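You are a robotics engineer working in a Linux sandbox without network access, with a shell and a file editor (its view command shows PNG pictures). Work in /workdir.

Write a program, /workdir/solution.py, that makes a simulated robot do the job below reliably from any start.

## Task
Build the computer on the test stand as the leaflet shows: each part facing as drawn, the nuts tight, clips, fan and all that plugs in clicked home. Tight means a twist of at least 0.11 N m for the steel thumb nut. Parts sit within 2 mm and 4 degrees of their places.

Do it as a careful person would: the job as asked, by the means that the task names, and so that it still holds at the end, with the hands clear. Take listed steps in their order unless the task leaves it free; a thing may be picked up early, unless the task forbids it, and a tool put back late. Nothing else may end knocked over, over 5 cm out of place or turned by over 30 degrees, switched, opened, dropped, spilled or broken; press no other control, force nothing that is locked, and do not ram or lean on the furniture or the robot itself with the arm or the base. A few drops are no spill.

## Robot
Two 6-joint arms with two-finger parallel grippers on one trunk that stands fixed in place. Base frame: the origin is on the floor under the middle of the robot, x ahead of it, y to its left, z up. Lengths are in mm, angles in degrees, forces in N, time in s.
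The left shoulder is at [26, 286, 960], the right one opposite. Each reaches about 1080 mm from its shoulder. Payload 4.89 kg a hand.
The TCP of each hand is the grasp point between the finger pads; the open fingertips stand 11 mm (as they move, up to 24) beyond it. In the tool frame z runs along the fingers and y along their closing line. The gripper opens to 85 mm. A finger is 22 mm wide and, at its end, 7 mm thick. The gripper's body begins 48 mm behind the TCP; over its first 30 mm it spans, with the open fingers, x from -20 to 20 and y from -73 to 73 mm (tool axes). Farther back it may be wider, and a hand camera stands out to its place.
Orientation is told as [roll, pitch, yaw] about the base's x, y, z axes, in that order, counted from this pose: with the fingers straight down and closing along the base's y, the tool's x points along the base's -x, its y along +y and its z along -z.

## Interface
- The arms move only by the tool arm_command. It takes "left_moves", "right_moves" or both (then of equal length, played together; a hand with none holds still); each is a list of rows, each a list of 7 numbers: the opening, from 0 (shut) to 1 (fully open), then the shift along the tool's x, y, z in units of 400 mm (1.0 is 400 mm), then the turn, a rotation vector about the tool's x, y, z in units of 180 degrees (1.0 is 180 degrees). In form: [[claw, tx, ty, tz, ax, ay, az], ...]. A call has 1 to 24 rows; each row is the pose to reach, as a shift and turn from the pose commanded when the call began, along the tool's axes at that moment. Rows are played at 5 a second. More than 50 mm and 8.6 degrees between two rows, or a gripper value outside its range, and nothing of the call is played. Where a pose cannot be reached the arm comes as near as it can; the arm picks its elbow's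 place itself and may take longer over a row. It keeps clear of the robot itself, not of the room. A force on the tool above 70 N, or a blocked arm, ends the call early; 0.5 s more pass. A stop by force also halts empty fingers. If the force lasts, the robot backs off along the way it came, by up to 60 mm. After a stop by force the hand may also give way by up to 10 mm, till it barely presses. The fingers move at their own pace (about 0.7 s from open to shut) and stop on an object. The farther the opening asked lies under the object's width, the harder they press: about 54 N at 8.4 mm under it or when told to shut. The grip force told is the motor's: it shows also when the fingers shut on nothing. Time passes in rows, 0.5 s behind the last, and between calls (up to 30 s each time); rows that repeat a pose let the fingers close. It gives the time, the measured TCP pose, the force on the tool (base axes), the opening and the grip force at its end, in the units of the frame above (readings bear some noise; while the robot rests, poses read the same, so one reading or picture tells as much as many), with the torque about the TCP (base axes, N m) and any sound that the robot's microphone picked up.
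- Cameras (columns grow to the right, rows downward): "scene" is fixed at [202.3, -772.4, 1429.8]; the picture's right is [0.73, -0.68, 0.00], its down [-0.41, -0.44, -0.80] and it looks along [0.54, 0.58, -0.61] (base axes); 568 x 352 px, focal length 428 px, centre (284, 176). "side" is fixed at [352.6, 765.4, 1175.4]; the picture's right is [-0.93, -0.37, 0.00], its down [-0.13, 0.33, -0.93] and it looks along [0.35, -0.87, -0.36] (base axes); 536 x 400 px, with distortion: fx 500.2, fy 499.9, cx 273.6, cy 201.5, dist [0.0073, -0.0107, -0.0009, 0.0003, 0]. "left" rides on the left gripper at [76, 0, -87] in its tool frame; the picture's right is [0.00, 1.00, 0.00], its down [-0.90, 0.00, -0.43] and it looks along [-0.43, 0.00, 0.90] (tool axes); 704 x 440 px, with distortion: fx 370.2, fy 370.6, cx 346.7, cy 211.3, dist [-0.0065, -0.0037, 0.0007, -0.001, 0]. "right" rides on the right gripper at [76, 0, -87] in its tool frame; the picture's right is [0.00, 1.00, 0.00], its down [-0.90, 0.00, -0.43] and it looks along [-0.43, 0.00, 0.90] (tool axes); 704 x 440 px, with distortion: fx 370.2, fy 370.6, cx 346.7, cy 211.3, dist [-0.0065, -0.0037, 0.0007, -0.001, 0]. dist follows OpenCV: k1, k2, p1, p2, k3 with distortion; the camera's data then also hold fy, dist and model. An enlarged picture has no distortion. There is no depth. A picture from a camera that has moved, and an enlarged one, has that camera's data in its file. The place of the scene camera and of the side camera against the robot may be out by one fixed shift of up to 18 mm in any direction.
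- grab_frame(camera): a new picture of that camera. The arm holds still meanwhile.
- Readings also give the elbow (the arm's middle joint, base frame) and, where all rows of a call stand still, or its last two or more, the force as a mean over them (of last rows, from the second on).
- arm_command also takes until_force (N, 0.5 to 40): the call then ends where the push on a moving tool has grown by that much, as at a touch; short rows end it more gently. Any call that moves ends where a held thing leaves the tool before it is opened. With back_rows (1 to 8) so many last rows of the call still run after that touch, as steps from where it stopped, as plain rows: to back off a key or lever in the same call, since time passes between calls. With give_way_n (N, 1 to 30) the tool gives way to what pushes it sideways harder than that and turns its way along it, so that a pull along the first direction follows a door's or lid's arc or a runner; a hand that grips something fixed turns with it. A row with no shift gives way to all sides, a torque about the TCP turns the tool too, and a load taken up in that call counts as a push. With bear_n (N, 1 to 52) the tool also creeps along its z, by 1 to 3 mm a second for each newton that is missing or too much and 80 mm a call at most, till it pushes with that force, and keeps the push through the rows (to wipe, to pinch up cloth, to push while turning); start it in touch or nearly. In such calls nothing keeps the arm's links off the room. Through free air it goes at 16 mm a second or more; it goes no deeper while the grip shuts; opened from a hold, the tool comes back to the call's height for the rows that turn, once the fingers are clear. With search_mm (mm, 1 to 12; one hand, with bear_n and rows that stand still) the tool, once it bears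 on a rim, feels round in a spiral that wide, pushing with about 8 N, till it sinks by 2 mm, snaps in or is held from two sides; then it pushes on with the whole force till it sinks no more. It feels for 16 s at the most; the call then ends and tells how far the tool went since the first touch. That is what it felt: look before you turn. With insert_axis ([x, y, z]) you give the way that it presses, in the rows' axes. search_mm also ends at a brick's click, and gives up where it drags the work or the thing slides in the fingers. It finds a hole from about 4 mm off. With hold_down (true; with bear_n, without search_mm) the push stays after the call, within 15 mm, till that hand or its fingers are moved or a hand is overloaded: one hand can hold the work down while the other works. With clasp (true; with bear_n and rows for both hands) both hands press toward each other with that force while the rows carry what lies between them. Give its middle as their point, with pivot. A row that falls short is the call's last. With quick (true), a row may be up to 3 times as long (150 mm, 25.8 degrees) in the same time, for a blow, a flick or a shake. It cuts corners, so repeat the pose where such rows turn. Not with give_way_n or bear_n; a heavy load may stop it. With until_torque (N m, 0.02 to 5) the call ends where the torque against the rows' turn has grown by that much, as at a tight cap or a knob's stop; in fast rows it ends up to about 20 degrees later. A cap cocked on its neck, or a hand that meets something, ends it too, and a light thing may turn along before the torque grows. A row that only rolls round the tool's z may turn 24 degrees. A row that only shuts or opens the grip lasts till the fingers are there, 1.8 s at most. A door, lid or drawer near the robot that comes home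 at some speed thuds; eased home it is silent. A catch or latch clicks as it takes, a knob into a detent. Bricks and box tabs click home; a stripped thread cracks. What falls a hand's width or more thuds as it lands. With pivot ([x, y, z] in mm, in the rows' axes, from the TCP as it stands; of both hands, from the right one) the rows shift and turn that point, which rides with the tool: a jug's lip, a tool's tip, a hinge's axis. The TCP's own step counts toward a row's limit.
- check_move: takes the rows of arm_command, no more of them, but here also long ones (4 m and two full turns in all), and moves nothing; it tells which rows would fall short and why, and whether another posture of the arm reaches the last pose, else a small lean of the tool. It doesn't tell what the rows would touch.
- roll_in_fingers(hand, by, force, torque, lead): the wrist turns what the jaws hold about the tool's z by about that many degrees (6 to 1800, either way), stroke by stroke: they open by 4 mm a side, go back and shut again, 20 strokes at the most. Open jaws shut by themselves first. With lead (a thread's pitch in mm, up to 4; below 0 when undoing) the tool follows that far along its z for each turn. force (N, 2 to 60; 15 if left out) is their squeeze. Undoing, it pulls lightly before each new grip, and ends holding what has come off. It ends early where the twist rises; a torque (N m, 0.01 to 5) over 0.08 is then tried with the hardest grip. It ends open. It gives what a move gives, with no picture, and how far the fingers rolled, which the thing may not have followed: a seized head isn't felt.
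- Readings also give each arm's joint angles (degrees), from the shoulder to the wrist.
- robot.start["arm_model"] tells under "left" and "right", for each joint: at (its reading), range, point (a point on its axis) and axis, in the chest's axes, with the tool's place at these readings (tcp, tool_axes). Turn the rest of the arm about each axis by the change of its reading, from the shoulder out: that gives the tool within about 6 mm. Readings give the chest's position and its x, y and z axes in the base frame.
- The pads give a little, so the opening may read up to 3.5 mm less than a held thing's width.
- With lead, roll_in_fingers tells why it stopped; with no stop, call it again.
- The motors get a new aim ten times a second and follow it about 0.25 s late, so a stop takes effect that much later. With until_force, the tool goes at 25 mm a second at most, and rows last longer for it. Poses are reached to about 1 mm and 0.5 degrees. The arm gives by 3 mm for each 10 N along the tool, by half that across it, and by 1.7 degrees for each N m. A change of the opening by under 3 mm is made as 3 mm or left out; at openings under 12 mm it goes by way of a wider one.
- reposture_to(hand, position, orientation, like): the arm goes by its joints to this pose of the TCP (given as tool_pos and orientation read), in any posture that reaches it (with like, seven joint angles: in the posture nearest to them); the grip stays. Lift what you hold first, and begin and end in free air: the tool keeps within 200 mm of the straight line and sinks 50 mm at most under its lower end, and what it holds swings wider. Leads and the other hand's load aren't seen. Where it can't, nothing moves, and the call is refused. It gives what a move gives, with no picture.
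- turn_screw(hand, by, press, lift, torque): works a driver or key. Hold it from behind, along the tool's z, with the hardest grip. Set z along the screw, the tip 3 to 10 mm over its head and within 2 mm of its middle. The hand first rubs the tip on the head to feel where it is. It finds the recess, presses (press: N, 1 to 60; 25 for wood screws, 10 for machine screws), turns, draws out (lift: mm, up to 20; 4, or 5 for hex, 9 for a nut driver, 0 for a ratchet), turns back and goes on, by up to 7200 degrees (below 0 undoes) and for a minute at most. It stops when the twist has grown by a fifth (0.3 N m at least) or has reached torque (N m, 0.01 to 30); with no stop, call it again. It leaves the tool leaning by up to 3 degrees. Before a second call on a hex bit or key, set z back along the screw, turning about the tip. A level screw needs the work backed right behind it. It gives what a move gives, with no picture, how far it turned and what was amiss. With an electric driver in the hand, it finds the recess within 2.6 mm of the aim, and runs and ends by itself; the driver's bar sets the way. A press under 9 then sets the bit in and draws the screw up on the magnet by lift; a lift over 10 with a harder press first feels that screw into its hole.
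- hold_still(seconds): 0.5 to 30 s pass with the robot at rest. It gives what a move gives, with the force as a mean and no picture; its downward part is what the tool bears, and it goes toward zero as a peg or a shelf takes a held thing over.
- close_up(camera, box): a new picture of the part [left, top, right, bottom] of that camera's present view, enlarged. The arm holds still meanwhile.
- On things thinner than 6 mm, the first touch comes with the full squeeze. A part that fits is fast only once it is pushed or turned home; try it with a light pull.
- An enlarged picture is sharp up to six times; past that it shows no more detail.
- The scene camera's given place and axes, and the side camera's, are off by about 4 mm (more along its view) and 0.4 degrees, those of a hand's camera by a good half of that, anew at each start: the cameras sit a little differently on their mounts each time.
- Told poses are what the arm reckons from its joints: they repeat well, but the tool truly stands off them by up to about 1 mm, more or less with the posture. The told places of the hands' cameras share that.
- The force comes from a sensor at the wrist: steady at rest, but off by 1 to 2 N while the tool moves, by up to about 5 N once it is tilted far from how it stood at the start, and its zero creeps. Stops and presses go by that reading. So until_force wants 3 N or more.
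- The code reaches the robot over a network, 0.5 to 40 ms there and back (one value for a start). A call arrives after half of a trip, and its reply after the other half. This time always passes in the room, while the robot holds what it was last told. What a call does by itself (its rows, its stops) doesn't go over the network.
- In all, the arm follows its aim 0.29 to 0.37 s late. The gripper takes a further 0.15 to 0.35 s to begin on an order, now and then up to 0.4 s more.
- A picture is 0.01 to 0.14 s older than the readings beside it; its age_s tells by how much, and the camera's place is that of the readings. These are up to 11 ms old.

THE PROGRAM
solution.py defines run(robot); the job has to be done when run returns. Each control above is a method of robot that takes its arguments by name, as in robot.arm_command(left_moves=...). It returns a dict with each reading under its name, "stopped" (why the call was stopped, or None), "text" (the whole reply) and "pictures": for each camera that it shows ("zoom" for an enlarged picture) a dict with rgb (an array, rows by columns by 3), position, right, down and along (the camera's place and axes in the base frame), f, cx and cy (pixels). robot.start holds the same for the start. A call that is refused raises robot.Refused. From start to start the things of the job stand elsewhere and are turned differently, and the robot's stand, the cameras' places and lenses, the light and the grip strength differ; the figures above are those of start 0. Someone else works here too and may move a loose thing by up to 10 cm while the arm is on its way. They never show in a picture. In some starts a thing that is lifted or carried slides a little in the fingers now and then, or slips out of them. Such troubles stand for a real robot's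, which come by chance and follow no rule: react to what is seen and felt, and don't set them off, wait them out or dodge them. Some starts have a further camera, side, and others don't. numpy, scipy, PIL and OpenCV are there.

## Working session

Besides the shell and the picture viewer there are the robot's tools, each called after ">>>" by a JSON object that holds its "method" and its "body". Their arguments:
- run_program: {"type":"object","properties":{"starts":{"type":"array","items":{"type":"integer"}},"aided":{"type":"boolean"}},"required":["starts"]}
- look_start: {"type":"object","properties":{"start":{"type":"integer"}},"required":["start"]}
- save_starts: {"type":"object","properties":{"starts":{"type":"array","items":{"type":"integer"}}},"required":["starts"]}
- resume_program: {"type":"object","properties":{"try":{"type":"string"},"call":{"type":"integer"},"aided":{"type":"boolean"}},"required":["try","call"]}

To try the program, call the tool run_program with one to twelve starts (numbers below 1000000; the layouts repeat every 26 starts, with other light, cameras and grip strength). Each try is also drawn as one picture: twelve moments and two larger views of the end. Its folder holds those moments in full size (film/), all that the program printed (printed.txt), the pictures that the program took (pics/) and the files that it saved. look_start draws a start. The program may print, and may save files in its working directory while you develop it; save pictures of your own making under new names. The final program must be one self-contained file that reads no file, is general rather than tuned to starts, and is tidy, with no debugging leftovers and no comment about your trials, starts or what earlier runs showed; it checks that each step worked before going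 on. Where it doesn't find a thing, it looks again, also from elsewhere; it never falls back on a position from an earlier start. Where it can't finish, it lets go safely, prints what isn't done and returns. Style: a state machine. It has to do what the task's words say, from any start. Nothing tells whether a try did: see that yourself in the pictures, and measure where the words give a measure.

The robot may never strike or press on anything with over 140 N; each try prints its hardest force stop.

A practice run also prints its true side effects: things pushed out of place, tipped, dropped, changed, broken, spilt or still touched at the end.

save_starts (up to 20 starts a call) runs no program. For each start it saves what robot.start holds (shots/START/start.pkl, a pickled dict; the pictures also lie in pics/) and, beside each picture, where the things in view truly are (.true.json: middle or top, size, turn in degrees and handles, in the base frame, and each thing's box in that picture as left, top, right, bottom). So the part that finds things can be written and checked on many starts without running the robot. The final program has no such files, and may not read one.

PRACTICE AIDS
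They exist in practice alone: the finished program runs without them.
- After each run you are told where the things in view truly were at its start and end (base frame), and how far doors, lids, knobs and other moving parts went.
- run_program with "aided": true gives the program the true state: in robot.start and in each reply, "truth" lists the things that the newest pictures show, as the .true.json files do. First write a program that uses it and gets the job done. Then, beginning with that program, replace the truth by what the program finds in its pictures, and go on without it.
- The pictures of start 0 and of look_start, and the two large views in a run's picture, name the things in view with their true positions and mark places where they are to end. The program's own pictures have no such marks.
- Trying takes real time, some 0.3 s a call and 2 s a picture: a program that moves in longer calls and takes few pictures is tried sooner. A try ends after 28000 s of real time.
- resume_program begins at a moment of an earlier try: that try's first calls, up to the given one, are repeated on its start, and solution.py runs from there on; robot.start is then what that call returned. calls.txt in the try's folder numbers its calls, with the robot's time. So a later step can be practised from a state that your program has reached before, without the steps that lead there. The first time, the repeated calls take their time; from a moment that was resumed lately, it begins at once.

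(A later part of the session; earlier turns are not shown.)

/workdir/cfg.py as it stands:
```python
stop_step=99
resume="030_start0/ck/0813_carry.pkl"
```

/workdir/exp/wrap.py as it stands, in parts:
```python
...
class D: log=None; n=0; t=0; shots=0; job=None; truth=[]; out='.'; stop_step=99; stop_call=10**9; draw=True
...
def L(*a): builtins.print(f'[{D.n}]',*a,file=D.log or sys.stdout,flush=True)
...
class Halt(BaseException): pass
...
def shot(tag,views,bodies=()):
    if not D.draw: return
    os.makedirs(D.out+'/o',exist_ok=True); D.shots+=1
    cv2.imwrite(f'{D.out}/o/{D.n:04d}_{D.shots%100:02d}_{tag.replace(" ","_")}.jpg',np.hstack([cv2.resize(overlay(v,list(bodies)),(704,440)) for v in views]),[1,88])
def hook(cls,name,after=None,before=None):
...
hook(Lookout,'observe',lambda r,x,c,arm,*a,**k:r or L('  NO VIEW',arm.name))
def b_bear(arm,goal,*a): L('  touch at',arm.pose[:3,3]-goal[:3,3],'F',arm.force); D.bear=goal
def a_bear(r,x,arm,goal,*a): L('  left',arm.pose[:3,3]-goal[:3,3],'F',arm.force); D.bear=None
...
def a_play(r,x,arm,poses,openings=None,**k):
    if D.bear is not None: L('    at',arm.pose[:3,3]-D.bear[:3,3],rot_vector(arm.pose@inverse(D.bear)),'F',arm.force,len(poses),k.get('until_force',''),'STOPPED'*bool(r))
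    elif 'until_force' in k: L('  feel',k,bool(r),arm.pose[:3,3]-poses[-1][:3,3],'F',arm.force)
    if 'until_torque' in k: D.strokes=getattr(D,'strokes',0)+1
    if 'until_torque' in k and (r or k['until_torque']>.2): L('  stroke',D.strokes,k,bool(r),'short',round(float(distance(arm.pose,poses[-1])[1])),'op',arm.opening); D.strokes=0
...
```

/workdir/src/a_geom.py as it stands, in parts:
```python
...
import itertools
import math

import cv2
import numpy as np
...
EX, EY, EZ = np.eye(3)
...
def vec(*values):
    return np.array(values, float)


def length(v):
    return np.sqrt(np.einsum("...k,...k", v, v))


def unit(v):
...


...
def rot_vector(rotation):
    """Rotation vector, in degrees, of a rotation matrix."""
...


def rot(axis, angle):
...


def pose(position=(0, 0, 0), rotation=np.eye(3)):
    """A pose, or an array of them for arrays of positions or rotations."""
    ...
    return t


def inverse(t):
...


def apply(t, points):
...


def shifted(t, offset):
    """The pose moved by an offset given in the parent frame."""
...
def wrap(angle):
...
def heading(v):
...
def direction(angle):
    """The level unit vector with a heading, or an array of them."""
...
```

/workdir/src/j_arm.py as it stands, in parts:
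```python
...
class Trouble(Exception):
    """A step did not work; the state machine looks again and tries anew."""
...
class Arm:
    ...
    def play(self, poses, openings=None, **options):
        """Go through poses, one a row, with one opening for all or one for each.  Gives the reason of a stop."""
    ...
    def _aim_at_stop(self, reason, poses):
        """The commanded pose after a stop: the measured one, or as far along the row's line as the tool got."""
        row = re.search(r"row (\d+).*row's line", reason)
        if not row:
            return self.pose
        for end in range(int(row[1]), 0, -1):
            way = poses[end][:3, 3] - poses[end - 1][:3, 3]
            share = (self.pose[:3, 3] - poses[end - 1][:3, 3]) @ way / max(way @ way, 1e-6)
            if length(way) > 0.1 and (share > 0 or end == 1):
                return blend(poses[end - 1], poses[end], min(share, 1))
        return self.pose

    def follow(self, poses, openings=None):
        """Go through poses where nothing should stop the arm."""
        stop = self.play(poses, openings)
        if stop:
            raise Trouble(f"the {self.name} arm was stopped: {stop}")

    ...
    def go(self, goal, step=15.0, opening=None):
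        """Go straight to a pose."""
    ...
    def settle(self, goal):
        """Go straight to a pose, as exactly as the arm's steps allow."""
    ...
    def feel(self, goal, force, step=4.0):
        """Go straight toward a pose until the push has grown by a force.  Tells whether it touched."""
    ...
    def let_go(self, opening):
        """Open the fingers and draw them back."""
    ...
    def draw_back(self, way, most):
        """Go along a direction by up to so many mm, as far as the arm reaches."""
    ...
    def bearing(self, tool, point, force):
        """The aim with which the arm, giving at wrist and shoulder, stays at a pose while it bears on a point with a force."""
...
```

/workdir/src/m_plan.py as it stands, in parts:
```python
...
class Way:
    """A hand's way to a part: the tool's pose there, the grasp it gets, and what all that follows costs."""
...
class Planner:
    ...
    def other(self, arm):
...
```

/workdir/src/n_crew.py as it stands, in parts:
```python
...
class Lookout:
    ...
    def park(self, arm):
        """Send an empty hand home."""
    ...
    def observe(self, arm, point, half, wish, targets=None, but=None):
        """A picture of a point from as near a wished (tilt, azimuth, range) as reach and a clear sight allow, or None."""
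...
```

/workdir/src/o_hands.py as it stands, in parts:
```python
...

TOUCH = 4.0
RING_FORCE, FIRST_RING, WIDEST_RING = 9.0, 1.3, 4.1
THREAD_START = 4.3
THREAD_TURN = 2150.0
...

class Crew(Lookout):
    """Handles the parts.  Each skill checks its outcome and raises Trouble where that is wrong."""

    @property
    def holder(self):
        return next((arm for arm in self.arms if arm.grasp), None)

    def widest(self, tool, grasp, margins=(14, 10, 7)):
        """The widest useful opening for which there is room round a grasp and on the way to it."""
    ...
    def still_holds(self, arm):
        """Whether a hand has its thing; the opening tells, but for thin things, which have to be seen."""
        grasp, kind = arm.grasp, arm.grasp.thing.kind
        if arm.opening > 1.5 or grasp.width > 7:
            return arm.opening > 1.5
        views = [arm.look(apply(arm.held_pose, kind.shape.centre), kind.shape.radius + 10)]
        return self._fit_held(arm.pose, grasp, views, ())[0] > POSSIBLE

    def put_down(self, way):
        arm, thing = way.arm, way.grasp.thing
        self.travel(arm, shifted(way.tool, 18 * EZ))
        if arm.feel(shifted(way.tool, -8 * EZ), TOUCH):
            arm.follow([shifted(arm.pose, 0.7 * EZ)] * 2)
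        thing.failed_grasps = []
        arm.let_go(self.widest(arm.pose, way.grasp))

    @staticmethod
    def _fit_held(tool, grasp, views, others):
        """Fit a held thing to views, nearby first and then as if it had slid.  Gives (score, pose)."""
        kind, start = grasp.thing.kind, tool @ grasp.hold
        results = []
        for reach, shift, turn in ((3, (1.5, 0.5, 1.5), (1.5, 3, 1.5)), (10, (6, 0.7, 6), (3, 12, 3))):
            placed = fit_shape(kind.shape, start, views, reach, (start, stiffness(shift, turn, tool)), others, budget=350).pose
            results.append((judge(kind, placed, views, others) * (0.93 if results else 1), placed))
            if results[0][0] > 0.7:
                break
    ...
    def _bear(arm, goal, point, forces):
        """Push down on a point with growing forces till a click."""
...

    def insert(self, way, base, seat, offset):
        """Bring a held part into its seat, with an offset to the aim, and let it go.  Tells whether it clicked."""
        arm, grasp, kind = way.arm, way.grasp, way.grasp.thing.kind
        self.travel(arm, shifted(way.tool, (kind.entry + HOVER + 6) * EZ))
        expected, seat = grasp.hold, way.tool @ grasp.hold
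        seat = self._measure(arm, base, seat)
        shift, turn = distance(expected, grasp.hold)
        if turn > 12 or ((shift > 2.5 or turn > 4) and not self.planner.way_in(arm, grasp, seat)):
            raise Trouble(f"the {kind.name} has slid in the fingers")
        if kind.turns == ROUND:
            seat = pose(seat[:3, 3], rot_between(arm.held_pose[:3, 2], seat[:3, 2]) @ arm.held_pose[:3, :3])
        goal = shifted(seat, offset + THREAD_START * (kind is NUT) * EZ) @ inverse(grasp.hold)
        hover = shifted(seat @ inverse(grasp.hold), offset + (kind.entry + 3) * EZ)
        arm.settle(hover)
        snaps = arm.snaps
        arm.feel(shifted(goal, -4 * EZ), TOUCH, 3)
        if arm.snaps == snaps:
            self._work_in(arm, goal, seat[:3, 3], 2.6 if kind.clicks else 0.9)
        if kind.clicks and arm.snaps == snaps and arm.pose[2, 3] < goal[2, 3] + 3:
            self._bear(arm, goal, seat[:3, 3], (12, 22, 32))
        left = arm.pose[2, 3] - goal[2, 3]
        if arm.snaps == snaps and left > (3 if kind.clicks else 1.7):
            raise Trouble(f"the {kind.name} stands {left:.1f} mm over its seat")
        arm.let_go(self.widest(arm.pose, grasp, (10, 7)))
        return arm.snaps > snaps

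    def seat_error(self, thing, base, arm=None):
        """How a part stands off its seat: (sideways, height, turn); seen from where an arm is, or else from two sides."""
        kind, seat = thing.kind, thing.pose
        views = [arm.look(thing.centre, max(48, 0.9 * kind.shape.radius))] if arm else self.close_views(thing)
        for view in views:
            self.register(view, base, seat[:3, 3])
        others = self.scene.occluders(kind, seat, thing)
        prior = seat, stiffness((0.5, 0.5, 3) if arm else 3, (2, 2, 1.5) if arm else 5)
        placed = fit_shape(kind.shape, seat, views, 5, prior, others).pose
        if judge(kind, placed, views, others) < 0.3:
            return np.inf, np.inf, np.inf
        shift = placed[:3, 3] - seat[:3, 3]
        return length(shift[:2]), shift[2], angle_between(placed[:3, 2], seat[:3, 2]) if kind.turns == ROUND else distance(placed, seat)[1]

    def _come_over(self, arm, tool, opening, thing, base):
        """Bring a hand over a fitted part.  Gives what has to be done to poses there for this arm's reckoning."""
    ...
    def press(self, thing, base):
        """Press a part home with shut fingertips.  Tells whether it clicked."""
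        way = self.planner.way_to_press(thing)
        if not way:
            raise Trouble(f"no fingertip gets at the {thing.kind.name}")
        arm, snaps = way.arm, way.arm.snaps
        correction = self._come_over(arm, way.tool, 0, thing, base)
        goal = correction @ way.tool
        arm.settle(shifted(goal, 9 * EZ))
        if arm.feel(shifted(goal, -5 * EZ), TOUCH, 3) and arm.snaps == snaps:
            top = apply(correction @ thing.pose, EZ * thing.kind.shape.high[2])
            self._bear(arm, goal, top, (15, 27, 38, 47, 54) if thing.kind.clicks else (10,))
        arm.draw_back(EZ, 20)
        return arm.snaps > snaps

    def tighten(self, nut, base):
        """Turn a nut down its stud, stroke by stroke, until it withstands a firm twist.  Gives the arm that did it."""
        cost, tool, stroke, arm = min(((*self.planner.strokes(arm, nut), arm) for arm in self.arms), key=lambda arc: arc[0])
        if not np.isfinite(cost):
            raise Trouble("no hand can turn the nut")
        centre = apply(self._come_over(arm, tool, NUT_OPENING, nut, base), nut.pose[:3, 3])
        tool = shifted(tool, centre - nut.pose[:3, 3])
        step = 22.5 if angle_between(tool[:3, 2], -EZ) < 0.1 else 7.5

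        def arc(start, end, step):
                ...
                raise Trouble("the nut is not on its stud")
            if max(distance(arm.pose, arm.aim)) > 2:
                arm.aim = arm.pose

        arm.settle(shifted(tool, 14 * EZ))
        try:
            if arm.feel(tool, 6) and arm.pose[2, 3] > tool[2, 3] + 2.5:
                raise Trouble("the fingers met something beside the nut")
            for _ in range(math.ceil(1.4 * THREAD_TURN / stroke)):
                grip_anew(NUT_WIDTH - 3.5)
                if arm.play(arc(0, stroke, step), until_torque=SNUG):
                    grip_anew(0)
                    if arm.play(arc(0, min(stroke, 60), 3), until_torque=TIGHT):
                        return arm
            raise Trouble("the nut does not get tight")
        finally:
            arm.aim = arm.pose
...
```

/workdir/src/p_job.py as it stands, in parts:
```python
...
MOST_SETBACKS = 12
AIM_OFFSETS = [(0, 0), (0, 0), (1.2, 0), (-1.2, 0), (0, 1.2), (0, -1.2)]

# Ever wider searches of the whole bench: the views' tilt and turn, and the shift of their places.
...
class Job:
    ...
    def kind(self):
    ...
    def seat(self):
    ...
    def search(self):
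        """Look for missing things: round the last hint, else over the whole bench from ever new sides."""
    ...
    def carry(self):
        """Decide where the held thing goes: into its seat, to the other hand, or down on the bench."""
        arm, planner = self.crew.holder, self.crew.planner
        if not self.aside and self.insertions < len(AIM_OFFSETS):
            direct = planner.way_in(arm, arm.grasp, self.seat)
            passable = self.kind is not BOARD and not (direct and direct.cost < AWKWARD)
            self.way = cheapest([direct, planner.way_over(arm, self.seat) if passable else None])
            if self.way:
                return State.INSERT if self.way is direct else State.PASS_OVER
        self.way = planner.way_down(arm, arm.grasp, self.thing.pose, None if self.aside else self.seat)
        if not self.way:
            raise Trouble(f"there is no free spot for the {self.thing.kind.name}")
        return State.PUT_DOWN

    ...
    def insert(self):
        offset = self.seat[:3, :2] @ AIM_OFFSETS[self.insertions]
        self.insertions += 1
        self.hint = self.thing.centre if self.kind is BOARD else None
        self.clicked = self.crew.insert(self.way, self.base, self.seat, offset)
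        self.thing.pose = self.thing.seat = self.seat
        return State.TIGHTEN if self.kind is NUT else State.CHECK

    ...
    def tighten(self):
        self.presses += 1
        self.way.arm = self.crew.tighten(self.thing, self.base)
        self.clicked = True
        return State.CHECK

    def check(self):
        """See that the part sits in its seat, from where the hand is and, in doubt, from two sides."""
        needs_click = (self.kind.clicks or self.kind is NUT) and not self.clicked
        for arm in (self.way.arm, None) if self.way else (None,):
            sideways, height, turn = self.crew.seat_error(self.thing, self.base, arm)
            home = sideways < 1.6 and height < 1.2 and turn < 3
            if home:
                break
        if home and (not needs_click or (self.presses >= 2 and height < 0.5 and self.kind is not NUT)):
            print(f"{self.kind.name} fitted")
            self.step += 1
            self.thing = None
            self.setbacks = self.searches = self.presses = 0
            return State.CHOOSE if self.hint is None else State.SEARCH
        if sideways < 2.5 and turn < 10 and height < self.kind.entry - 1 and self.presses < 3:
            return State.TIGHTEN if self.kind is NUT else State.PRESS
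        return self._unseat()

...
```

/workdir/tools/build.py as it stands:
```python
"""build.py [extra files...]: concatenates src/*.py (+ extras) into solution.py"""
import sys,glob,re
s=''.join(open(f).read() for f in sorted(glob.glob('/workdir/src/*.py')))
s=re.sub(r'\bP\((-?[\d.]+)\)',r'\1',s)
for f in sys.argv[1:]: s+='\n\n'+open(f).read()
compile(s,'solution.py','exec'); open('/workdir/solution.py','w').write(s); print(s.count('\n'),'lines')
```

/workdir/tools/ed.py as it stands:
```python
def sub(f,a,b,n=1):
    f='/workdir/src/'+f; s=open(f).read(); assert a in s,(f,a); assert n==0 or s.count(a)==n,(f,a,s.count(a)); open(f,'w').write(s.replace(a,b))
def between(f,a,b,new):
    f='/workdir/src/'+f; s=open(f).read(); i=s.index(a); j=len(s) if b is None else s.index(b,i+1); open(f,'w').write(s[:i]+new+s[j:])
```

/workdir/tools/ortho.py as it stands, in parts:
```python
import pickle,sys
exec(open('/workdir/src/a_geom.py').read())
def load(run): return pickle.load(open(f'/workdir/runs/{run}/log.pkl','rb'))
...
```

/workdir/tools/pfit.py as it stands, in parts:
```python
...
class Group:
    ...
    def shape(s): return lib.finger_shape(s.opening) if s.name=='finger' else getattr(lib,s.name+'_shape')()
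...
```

```bash
cd /workdir; python - <<'E'
import sys; sys.path.insert(0,'tools')
from ed import *
sub('a_geom.py','import math\n','import math\nimport re\n')
between('j_arm.py','        row = re.search(','    def follow(','''        row = re.search(r"row (\\d+).*row's line", reason)
        for end in range(int(row[1]) if row else 0, 0, -1):
            way = poses[end][:3, 3] - poses[end - 1][:3, 3]
            if length(way) > 0.1:
                return shifted(poses[end], unit(way) * ((self.pose[:3, 3] - poses[end][:3, 3]) @ unit(way)))
        return self.pose

''')
E
cat > exp/x_dimm.py <<'E'
def xwork(arm,goal,point,low):
    c=D.job.crew; w=c.other(arm); D.bear=None
    def probe(dx,dy,f=4,turn=np.eye(3)):
        g=pose(goal[:3,3]+vec(dx,dy,0),turn@goal[:3,:3])
        arm.go(shifted(arm.aim,(goal[2,3]+18-arm.aim[2,3])*EZ)); arm.go(shifted(g,18*EZ))
        arm.feel(shifted(g,2*EZ),f,3); L('probe',dx,dy,f,rot_vector(turn),'->',arm.pose[:3,3]-goal[:3,3],arm.force)
    for dy in (-3,-2,-1,0,1,2,3): probe(0,dy)
    for dx in (-0.8,0.8): probe(dx,0)
    for a in (-1,1): probe(0,0,4,rot(EZ,a)); probe(0,0,4,rot(EY,1.5*a))
    probe(0,0)
    ns=heading(w.kinematics.base-point); vs=[]
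    for side,p in ((100,point+vec(-67,0,12)),(165,point+vec(-40,0,10))):
        v=c.observe(w,p,18,(70,side,200))
        if v: vs.append(v)
    lf=apply(c.scene.leaflet.pose,vec(0,150,0))
    v=c.observe(w,lf,150,(55,heading(c.scene.leaflet.pose[:3,2]),380)); c.park(w); shot('stuck',vs,[])
    if v: cv2.imwrite('leaf.png',v.rgb[:,:,::-1])
    for f in (10,14,18,24):
        o=arm.pose[:3,3]-goal[:3,3]; o[:2]=0
        arm.follow([arm.bearing(shifted(goal,o),point+o,-f*EZ)]*3); L('push',f,arm.pose[:3,3]-goal[:3,3],rot_vector(arm.pose@inverse(goal)),arm.force)
    raise Halt()
Crew._work_in=staticmethod(xwork)
E
echo 'exp="x_dimm.py"' >> cfg.py; python tools/build.py exp/wrap.py
```

```text
2934 lines
```

>>> {"method": "resume_program", "body": {"try": "030_start0", "call": 813}}

```text
start 0: the program ran to its end; ended at 2128 s after 65 calls; force stops 0; side effects: wd memory is still touched; picture: runs/033_start0/film.png
truly, at the start (base frame, mm): mainboard middle [836.0, 263.0, 766.0], turned 94.0 degrees; processor middle [699.0, 20.0, 756.0], turned 1.0 degrees; finned cooler middle [685.0, -168.0, 758.0], turned 89.0 degrees; steel thumb nut middle [649.0, 299.0, 745.0], turned 78.0 degrees; steel thumb nut middle [627.0, -105.0, 745.0], turned 45.0 degrees; steel thumb nut middle [637.0, 115.0, 745.0], turned 32.0 degrees; steel thumb nut middle [632.0, -62.0, 745.0], turned 166.0 degrees; storage stick middle [693.0, -298.0, 745.0], turned -86.0 degrees; cooler clip middle [807.0, -142.0, 752.0], turned 101.0 degrees; cooler clip middle [638.0, 160.0, 746.0], turned 169.0 degrees; cooler fan middle [676.0, -454.0, 747.0], turned 30.0 degrees; desktop memory module middle [890.0, -453.0, 764.0], turned -90.0 degrees; desktop memory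 module middle [890.0, -491.0, 764.0], turned -90.0 degrees; power module middle [924.0, -538.0, 745.0], turned -109.0 degrees; network card middle [1029.0, -461.0, 744.0], turned -151.0 degrees; graphics card middle [719.0, -553.0, 748.0], turned -20.0 degrees
truly, at the end (base frame, mm): mainboard middle [866.0, -121.0, 773.0], turned -90.0 degrees; finned cooler middle [913.0, -98.0, 788.0], turned -90.0 degrees; steel thumb nut middle [948.0, -223.0, 765.0], turned -56.0 degrees; steel thumb nut middle [948.0, -17.0, 765.0], turned 91.0 degrees; steel thumb nut middle [782.0, -223.0, 765.0], turned 145.0 degrees; steel thumb nut middle [782.0, -17.0, 765.0], turned -166.0 degrees; storage stick middle [864.0, -81.0, 767.0], turned -90.0 degrees; cooler clip middle [914.0, -53.0, 793.0], turned 141.0 degrees; cooler fan middle [913.0, -98.0, 809.0], turned 90.0 degrees; desktop memory module middle [878.0, -172.0, 782.0], turned -90.0 degrees; desktop memory module middle [890.0, -491.0, 764.0], turned -90.0 degrees; power module middle [924.0, -538.0, 745.0], turned -109.0 degrees; network card middle [1029.0, -461.0, 744.0], turned -151.0 degrees; graphics card middle [719.0, -553.0, 748.0], turned -20.0 degrees; diagnostic card middle [701.0, -62.0, 744.0], turned 2.0 degrees; clock battery middle [799.0, -353.0, 763.0], turned -90.0 degrees
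step 11 calls 878 t 2128 real 200 cpu 2 mem 118
```

```bash
cd /workdir; grep -E "probe|push|snap|Error|NO VIEW" runs/033_start0/log.txt; python tools/mont.py v/a.png 1 1 runs/033_start0/o/*stuck* runs/033_start0/leaf.png
```

```text
[827] probe 0 -3 4 [0. 0. 0.] -> [-0.3 -2.6  5.6] [ 1.2 -0.1 -1.4]
[830] probe 0 -2 4 [0. 0. 0.] -> [-0.3 -2.1 12.6] [ 1.2 -0.4 -0.9]
[833] probe 0 -1 4 [0. 0. 0.] -> [-0.2 -1.1 12.7] [ 0.1  0.1 -1.1]
[836] probe 0 0 4 [0. 0. 0.] -> [-0.1  0.7 12.1] [ 0.2 -0.5 -0.8]
[839] probe 0 1 4 [0. 0. 0.] -> [-0.3  0.8  5.4] [ 0.5 -1.   0.3]
[842] probe 0 2 4 [0. 0. 0.] -> [0.1 1.7 5.9] [ 0.9  0.  -0.2]
[845] probe 0 3 4 [0. 0. 0.] -> [0.  3.4 5.8] [ 0.5 -0.2 -0.4]
[848] probe -0.8 0 4 [0. 0. 0.] -> [-0.2 -0.3 12.3] [ 1.2 -0.2 -1.2]
[851] probe 0.8 0 4 [0. 0. 0.] -> [ 0.1 -0.5 13.3] [-0.6 -0.1 -0.3]
[854] probe 0 0 4 [ 0.  0. -1.] -> [ 0.4  0.1 14.1] [ 0.4 -0.2 -1. ]
[857] probe 0 0 4 [ 0.  -1.5  0. ] -> [-0.4  0.2 12.4] [-1.  -0.1 -0.1]
[860] probe 0 0 4 [0. 0. 1.] -> [ 0.1 -0.  13.6] [ 0.8  0.2 -1. ]
[863] probe 0 0 4 [0.  1.5 0. ] -> [0.2 0.6 6.5] [ 1.2  0.1 -1.2]
[866] probe 0 0 4 [0. 0. 0.] -> [-0.3  0.2  9.9] [ 1.7 -0.5 -0.2]
[875] push 10 [ 0. -0.  7.] [-0.1  0.1  0.2] [1.3 0.1 3.5]
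[876] push 14 [ 0.1 -0.   5.8] [-0.1  0.2  0.2] [-0.5  0.2 11.2]
[877] push 18 [-0.2  0.1  4.8] [-0.2  0.   0.2] [-1.6 -0.9 16.2]
[878] push 24 [-0.1  0.1  4.7] [-0.2  0.4  0.2] [-3.5 -1.7 23.7]
```

View /workdir/v/a.png

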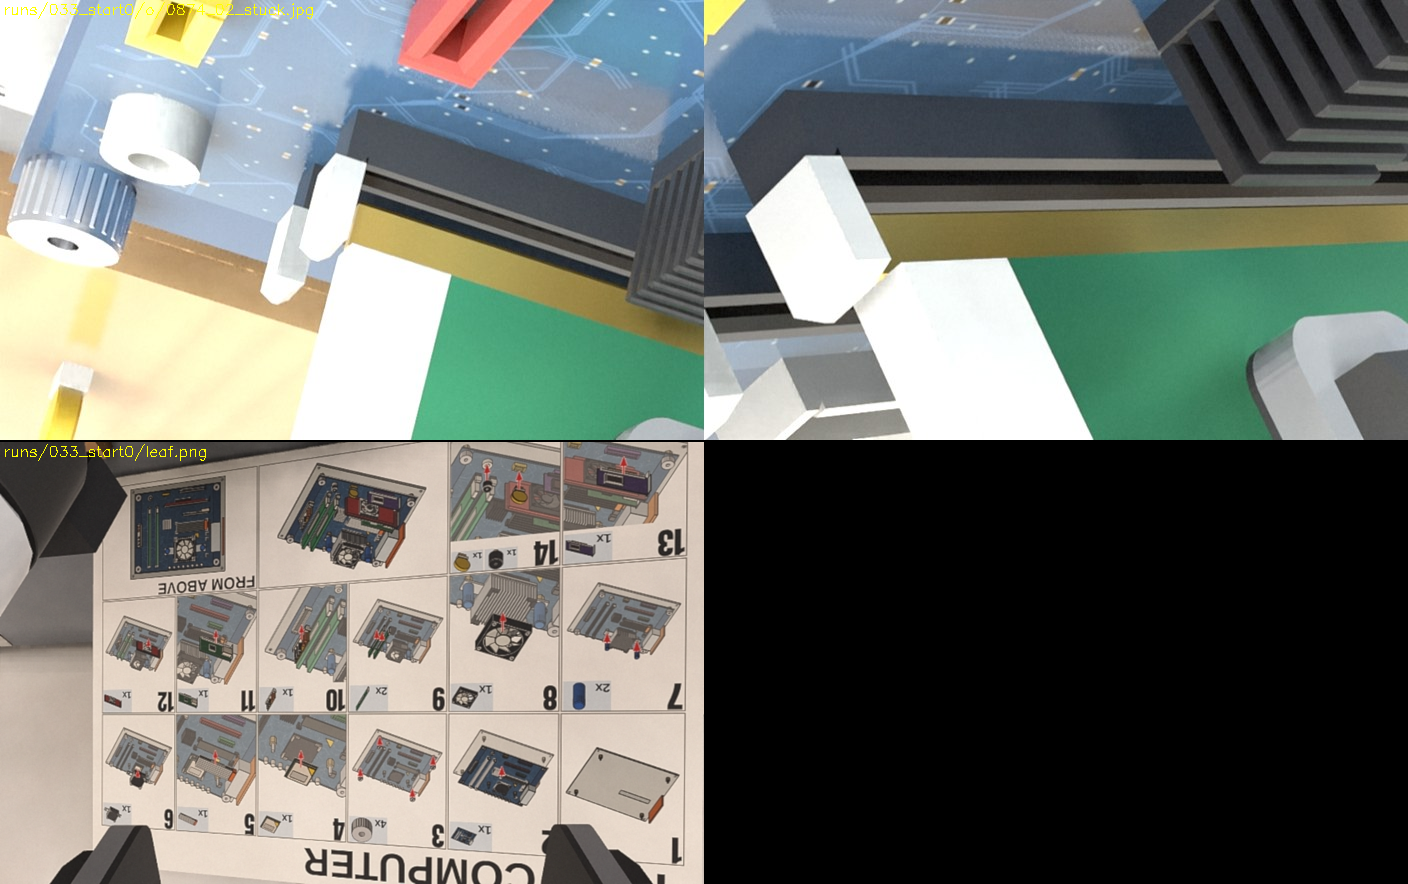

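```bash
cd /workdir; cat > exp/x_dimm.py <<'E'
def xwork(arm,goal,point,low):
    c=D.job.crew; w=c.other(arm); D.bear=None
    def run(dy,forces):
        g=shifted(goal,vec(0,dy,0))
        arm.go(shifted(arm.aim,(goal[2,3]+18-arm.aim[2,3])*EZ)); arm.go(shifted(g,18*EZ)); f0=arm.force
        arm.feel(shifted(g,2*EZ),4,3); L('probe',dy,'->',arm.pose[:3,3]-goal[:3,3],arm.force-f0); s=arm.snaps
        for f in forces:
            o=arm.pose[:3,3]-g[:3,3]; o[:2]=0
            arm.follow([arm.bearing(shifted(g,o),point+o,-f*EZ)]*3); L('push',f,arm.pose[:3,3]-goal[:3,3],rot_vector(arm.pose@inverse(goal)),arm.force-f0)
            if arm.snaps>s: return True
        arm.follow([shifted(g,(arm.pose[2,3]-g[2,3])*EZ)]*2)
    run(-0.9,(8,12,12,16,16,20,24)) or run(-1.8,(8,12,12,16,16,20,24)) or run(-0.9,(14,14,14,20,26,30,34,38,42,46))
    g=shifted(goal,arm.pose[:3,3]-goal[:3,3]); arm.follow([g]*2); L('push end',arm.pose[:3,3]-goal[:3,3],arm.force)
    arm.let_go(20); D.job.thing.pose=D.job.seat
    c.seat_error(D.job.thing,D.job.base,arm); c.seat_error(D.job.thing,D.job.base)
    raise Halt()
Crew._work_in=staticmethod(xwork)
E
```

```text
(no output)
```

>>> {"method": "resume_program", "body": {"try": "030_start0", "call": 813}}

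```text
start 0: the program ran to its end; ended at 2094 s after 51 calls; force stops 0; side effects: none; picture: runs/034_start0/film.png
truly, at the start (base frame, mm): mainboard middle [836.0, 263.0, 766.0], turned 94.0 degrees; processor middle [699.0, 20.0, 756.0], turned 1.0 degrees; finned cooler middle [685.0, -168.0, 758.0], turned 89.0 degrees; steel thumb nut middle [649.0, 299.0, 745.0], turned 78.0 degrees; steel thumb nut middle [627.0, -105.0, 745.0], turned 45.0 degrees; steel thumb nut middle [637.0, 115.0, 745.0], turned 32.0 degrees; steel thumb nut middle [632.0, -62.0, 745.0], turned 166.0 degrees; storage stick middle [693.0, -298.0, 745.0], turned -86.0 degrees; cooler clip middle [807.0, -142.0, 752.0], turned 101.0 degrees; cooler clip middle [638.0, 160.0, 746.0], turned 169.0 degrees; cooler fan middle [676.0, -454.0, 747.0], turned 30.0 degrees; desktop memory module middle [890.0, -453.0, 764.0], turned -90.0 degrees; desktop memory module middle [890.0, -491.0, 764.0], turned -90.0 degrees; power module middle [924.0, -538.0, 745.0], turned -109.0 degrees; network card middle [1029.0, -461.0, 744.0], turned -151.0 degrees; graphics card middle [719.0, -553.0, 748.0], turned -20.0 degrees
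truly, at the end (base frame, mm): mainboard middle [866.0, -121.0, 773.0], turned -90.0 degrees; finned cooler middle [913.0, -98.0, 788.0], turned -90.0 degrees; steel thumb nut middle [948.0, -223.0, 765.0], turned -56.0 degrees; steel thumb nut middle [948.0, -17.0, 765.0], turned 91.0 degrees; steel thumb nut middle [782.0, -223.0, 765.0], turned 145.0 degrees; steel thumb nut middle [782.0, -17.0, 765.0], turned -165.0 degrees; storage stick middle [864.0, -81.0, 767.0], turned -90.0 degrees; cooler clip middle [914.0, -53.0, 793.0], turned 141.0 degrees; cooler clip middle [914.0, -145.0, 793.0], turned -15.0 degrees; cooler fan middle [913.0, -98.0, 809.0], turned 90.0 degrees; desktop memory module middle [878.0, -173.0, 777.0], turned -90.0 degrees; desktop memory module middle [890.0, -491.0, 764.0], turned -90.0 degrees; power module middle [924.0, -538.0, 745.0], turned -109.0 degrees; network card middle [1029.0, -461.0, 744.0], turned -151.0 degrees; graphics card middle [719.0, -553.0, 748.0], turned -20.0 degrees; diagnostic card middle [701.0, -62.0, 744.0], turned 2.0 degrees
step 11 calls 864 t 2094 real 119 cpu 2 mem 138
```

```bash
cd /workdir; grep -E "probe|push|snap|Error|NO VIEW|seat err|held" runs/034_start0/log.txt
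```

```text
[820]   held 2 1.36 change in tool [-0.2 -0.7 -0.8] [ 1.4  0.4 -0. ]
[825] probe -0.9 -> [ 0.2 -1.4 12.2] [ 0.7 -0.5 -0.5]
[826] push 8 [ 0.2 -1.1 11.8] [-0.   0.   0.2] [-0.8  0.4  6.6]
[827] push 12 [ 0.1 -1.1 11. ] [-0.   0.1  0.2] [ 0.2 -0.3  9.9]
[828] push 12 [ 0.1 -1.2  7.2] [-0.   0.2  0.2] [ 2.1 -0.6  4.9]
[829] push 16 [ 0.1 -1.2  5.6] [-0.   0.1  0.2] [-0.5 -0.9 12.5]
[830] push 16 [-0.  -0.9  4.8] [-0.   0.   0.2] [-1.9 -0.8 14.2]
[831] push 20 [-0.1 -0.9  4.4] [-0.1 -0.2  0.2] [-5.4 -1.9 18.8]
[832] push 24 [-0.1 -0.8  4.3] [-0.1 -0.1  0.2] [-6.7 -2.2 25.1]
[836] probe -1.8 -> [ 0.1 -2.  12.5] [ 0.4 -0.3  0.5]
[837] push 8 [-0.1 -1.8 12. ] [ 0.1 -0.1  0.1] [-0.3 -1.7  7.6]
[838] push 12 [-0.  -1.9 10.9] [0.1 0.1 0.1] [ 1.5 -0.3 10.3]
[839] push 12 [-0.  -2.   6.9] [0.1 0.1 0.1] [ 2.9 -0.3  5.6]
[840] push 16 [-0.2 -1.8  5.3] [ 0.1 -0.3  0.1] [-1.  -1.2 14.7]
[841] push 16 [-0.2 -1.8  5.3] [ 0.1 -0.3  0.1] [-1.1 -1.5 16.9]
[842] push 20 [ 0.2 -1.7  4.6] [0.1 0.4 0.1] [-1.  -1.3 20.1]
[843] push 24 [-0.1 -1.5  3.7] [ 0.1 -0.2  0. ] [-6.2 -1.5 23.9]
[847] probe -0.9 -> [-0.3 -0.1 12.2] [ 0.3 -0.1 -0.2]
[848] push 14 [ 0.2 -0.  10.6] [0.2 0.3 0. ] [-2.1  0.4 10.6]
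[849] push 14 [ 0.2 -0.1 10.5] [0.2 0.2 0. ] [-2.4  0.5 12.3]
[850] push 14 [-0.  -0.2  6.1] [0.1 0.3 0. ] [ 2.3 -0.3  6.9]
[851] push 20 [ 0.2 -0.2  5.1] [0.1 0.3 0. ] [-0.8 -0.5 19.3]
[852] push 26 [ 0.3 -0.   4.9] [-0.3  0.4  0. ] [-2.9 -1.3 26.1]
[853] push 30 [ 0.4 -0.2  4.7] [-0.2  0.7  0.1] [-4.6 -0.5 30.6]
[854] push 34 [ 0.3 -0.4  4.6] [-0.3  0.7  0.2] [-3.  -1.7 34. ]
[855] push 38 [ 0.2 -0.7  4.2] [-0.3  0.6  0.3] [-4.5 -2.1 37.9]
[856] TXT heard: snap
[856] push 42 [ 0.7 -0.7 -0.5] [-0.4  1.1  0.3] [-4.7 -1.8 34.4]
[857] push end [ 0.6 -0.8 -0.6] [-1.7 -2.6  0.4]
[860]   seat error [0.1 1.5 1.1]
[864]   seat error [ 0.3 -0.4  1.4]
```

```bash
cd /workdir; python - <<'E'
import sys; sys.path.insert(0,'tools')
from ed import *
between('o_hands.py','    @staticmethod\n    def _bear(','    def insert(self','')
sub('o_hands.py','RING_FORCE, FIRST_RING, WIDEST_RING = 9.0, 1.3, 4.1\n','')
sub('o_hands.py','class Crew(Lookout):','''class Push:
    """A hand that bears down on a point of a part, on its way to a goal."""

    def __init__(self, arm, goal, point):
        self.arm, self.goal, self.point = arm, goal, point
        self.snaps, self.centre = arm.snaps, vec(0, 0, 0)

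    @property
    def clicked(self):
        return self.arm.snaps > self.snaps

    @property
    def height(self):
        return self.arm.pose[2, 3] - self.goal[2, 3]

    def _aim(self, force):
        offset = self.centre + self.height * EZ
        return self.arm.bearing(shifted(self.goal, offset), self.point + offset, -force * EZ)

    def bear(self, forces, low, wiggle=0.0):
        """Push with growing forces, each for as long as the part sinks, till a click or till it is low enough."""
        ring = wiggle * direction(np.arange(0, 360, 45))
        for force in forces:
            before = np.inf
            while low < self.height < before - 1.2 and not self.clicked:
                before, aim = self.height, self._aim(force)
                self.arm.follow([aim, *shifted(aim, ring[:8 * bool(wiggle)]), aim, aim])

    def seek(self, headings):
        """Slide the part outward along headings, under a light push, till it sinks.  Tells whether it is in a hole."""
        start, held = self.height, 0
        for angle in headings:
            aim = self._aim(7)
            self.arm.follow([aim] * 2)
            outward = shifted(aim, direction(angle) * vec(1, 2, 3, 4, 4)[:, None])
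            held = held + 1 if self.arm.play(outward, until_force=8) else 0
            if self.height < start - 0.9 or self.clicked:
                self.centre = (self.arm.pose[:3, 3] - self.goal[:3, 3]) * (1, 1, 0)
                return True
            if held == 4:
                return True
        return False

    def ease(self):
        self.arm.follow([self._aim(0.5)] * 2)


class Crew(Lookout):''')
between('o_hands.py','        snaps = arm.snaps\n        arm.feel(shifted(goal, -4','    def seat_error','''        push, low = Push(arm, goal, seat[:3, 3]), -3 if kind.clicks else 0.7
        arm.feel(shifted(goal, -4 * EZ), TOUCH, 3)
        push.bear((9, 14), low, WIGGLE)
        found = push.clicked or push.height < (2.6 if kind.clicks else 1.4)
        if not found and push.seek(heading(seat[:3, 0]) + vec(0, 180, 90, 270, 45, 225, 135, 315)):
            push.bear((9, 14), low, WIGGLE)
            found = push.height < (5.8 if kind.clicks else 2.2)
        if kind.clicks and (found or push.height < 5.4):
            push.bear((22, 30, 37, 43), low, WIGGLE)
        push.ease()
        if not (found or push.clicked):
            raise Trouble(f"the {kind.name} stands {push.height:.1f} mm over its seat")
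        arm.let_go(self.widest(arm.pose, grasp, (10, 7)))
        return push.clicked

''')
sub('o_hands.py','TOUCH = 4.0\n','TOUCH, WIGGLE = 4.0, 1.3\n')
between('o_hands.py','        arm, snaps = way.arm, way.arm.snaps','    def tighten','''        arm = way.arm
        correction = self._come_over(arm, way.tool, 0, thing, base)
        goal = correction @ way.tool
        arm.settle(shifted(goal, 11 * EZ))
        push = Push(arm, goal, apply(correction @ thing.pose, EZ * thing.kind.shape.high[2]))
        if arm.feel(shifted(goal, -5 * EZ), TOUCH, 3):
            push.bear((15, 27, 38, 47, 55) if thing.kind.clicks else (10,), -3)
            push.ease()
        arm.draw_back(EZ, 20)
        return push.clicked

''')
sub('o_hands.py','def insert(self, way, base, seat, offset):\n        """Bring a held part into its seat, with an offset to the aim, and let it go.','def insert(self, way, base):\n        """Bring a held part into its seat and let it go.')
sub('o_hands.py','shifted(seat, offset + THREAD_START','shifted(seat, THREAD_START')
sub('o_hands.py','''        hover = shifted(seat @ inverse(grasp.hold), offset + (kind.entry + 3) * EZ)
        arm.settle(hover)''','''        arm.settle(shifted(seat @ inverse(grasp.hold), (kind.entry + 3) * EZ))''')
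sub('o_hands.py','math.ceil(1.4 * THREAD_TURN / stroke)','math.ceil(1.3 * THREAD_TURN / (stroke - 10))')
sub('p_job.py','AIM_OFFSETS = [(0, 0), (0, 0), (1.2, 0), (-1.2, 0), (0, 1.2), (0, -1.2)]\n','MOST_INSERTIONS = 4\n')
sub('p_job.py','len(AIM_OFFSETS)','MOST_INSERTIONS')
sub('p_job.py','        offset = self.seat[:3, :2] @ AIM_OFFSETS[self.insertions]\n','')
sub('p_job.py','self.crew.insert(self.way, self.base, self.seat, offset)','self.crew.insert(self.way, self.base)')
sub('p_job.py','        self.way.arm = self.crew.tighten(self.thing, self.base)\n','        self.way = self.crew.tighten(self.thing, self.base)\n')
sub('o_hands.py','                        return arm\n','                        return Way(cost, arm, tool, None)\n')
sub('o_hands.py','Gives the arm that did it.','Gives the way that did it.')
sub('p_job.py','home = sideways < 1.6 and height < 1.2 and turn < 3','home = sideways < 1.6 and height < (2.5 if self.clicked and self.kind.clicks else 1.2) and turn < 3')
sub('p_job.py','height < self.kind.entry - 1 and','height < self.kind.entry and')
p='exp/wrap.py'; s=open(p).read()
a=s.index('def b_bear('); b=s.index("    elif 'until_force' in k")
s=s[:a]+'''def b_bear(p,*a): D.bear=p.goal
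def a_bear(r,x,p,*a): D.bear=None; r is None or L('  seek',r)
hook(Push,'bear',a_bear,b_bear); hook(Push,'seek',a_bear,b_bear); D.bear=None
def a_play(r,x,arm,poses,openings=None,**k):
    if D.bear is not None:
        if len(poses)>2: L('    ','seek' if k else 'at',arm.pose[:3,3]-D.bear[:3,3],rot_vector(arm.pose@inverse(D.bear)),'F',arm.force,'STOPPED'*bool(r))
'''+s[b:]
open(p,'w').write(s)
E
sed -i '/^exp=/d' cfg.py; python tools/build.py exp/wrap.py
```

```text
2954 lines
```

>>> {"method": "resume_program", "body": {"try": "030_start0", "call": 813}}

```text
start 0: the program ran to its end; ended at 2981 s after 478 calls; force stops 3, the hardest at 84 N; side effects: none; picture: runs/035_start0/film.png
truly, at the start (base frame, mm): mainboard middle [836.0, 263.0, 766.0], turned 94.0 degrees; processor middle [699.0, 20.0, 756.0], turned 1.0 degrees; finned cooler middle [685.0, -168.0, 758.0], turned 89.0 degrees; steel thumb nut middle [649.0, 299.0, 745.0], turned 78.0 degrees; steel thumb nut middle [627.0, -105.0, 745.0], turned 45.0 degrees; steel thumb nut middle [637.0, 115.0, 745.0], turned 32.0 degrees; steel thumb nut middle [632.0, -62.0, 745.0], turned 166.0 degrees; storage stick middle [693.0, -298.0, 745.0], turned -86.0 degrees; cooler clip middle [807.0, -142.0, 752.0], turned 101.0 degrees; cooler clip middle [638.0, 160.0, 746.0], turned 169.0 degrees; cooler fan middle [676.0, -454.0, 747.0], turned 30.0 degrees; desktop memory module middle [890.0, -453.0, 764.0], turned -90.0 degrees; desktop memory module middle [890.0, -491.0, 764.0], turned -90.0 degrees; power module middle [924.0, -538.0, 745.0], turned -109.0 degrees; network card middle [1029.0, -461.0, 744.0], turned -151.0 degrees; graphics card middle [719.0,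 -553.0, 748.0], turned -20.0 degrees
truly, at the end (base frame, mm): mainboard middle [866.0, -121.0, 773.0], turned -90.0 degrees; finned cooler middle [913.0, -98.0, 788.0], turned -90.0 degrees; steel thumb nut middle [948.0, -223.0, 765.0], turned -56.0 degrees; steel thumb nut middle [948.0, -17.0, 765.0], turned 92.0 degrees; steel thumb nut middle [782.0, -223.0, 765.0], turned 145.0 degrees; steel thumb nut middle [782.0, -17.0, 765.0], turned -165.0 degrees; storage stick middle [864.0, -81.0, 767.0], turned -90.0 degrees; cooler clip middle [914.0, -53.0, 793.0], turned 141.0 degrees; cooler clip middle [914.0, -145.0, 793.0], turned -15.0 degrees; cooler fan middle [913.0, -98.0, 809.0], turned 90.0 degrees; desktop memory module middle [878.0, -173.0, 777.0], turned -90.0 degrees; desktop memory module middle [878.0, -194.0, 777.0], turned -90.0 degrees; power module middle [871.0, -221.0, 780.0], turned -90.0 degrees; network card middle [832.0, -70.0, 783.0], turned -90.0 degrees; graphics card middle [805.0, -95.0, 790.0], turned -90.0 degrees; diagnostic card middle [779.0, -80.0, 781.0], turned -90.0 degrees
step 17 calls 1291 t 2981 real 1170 cpu 27 mem 236
```

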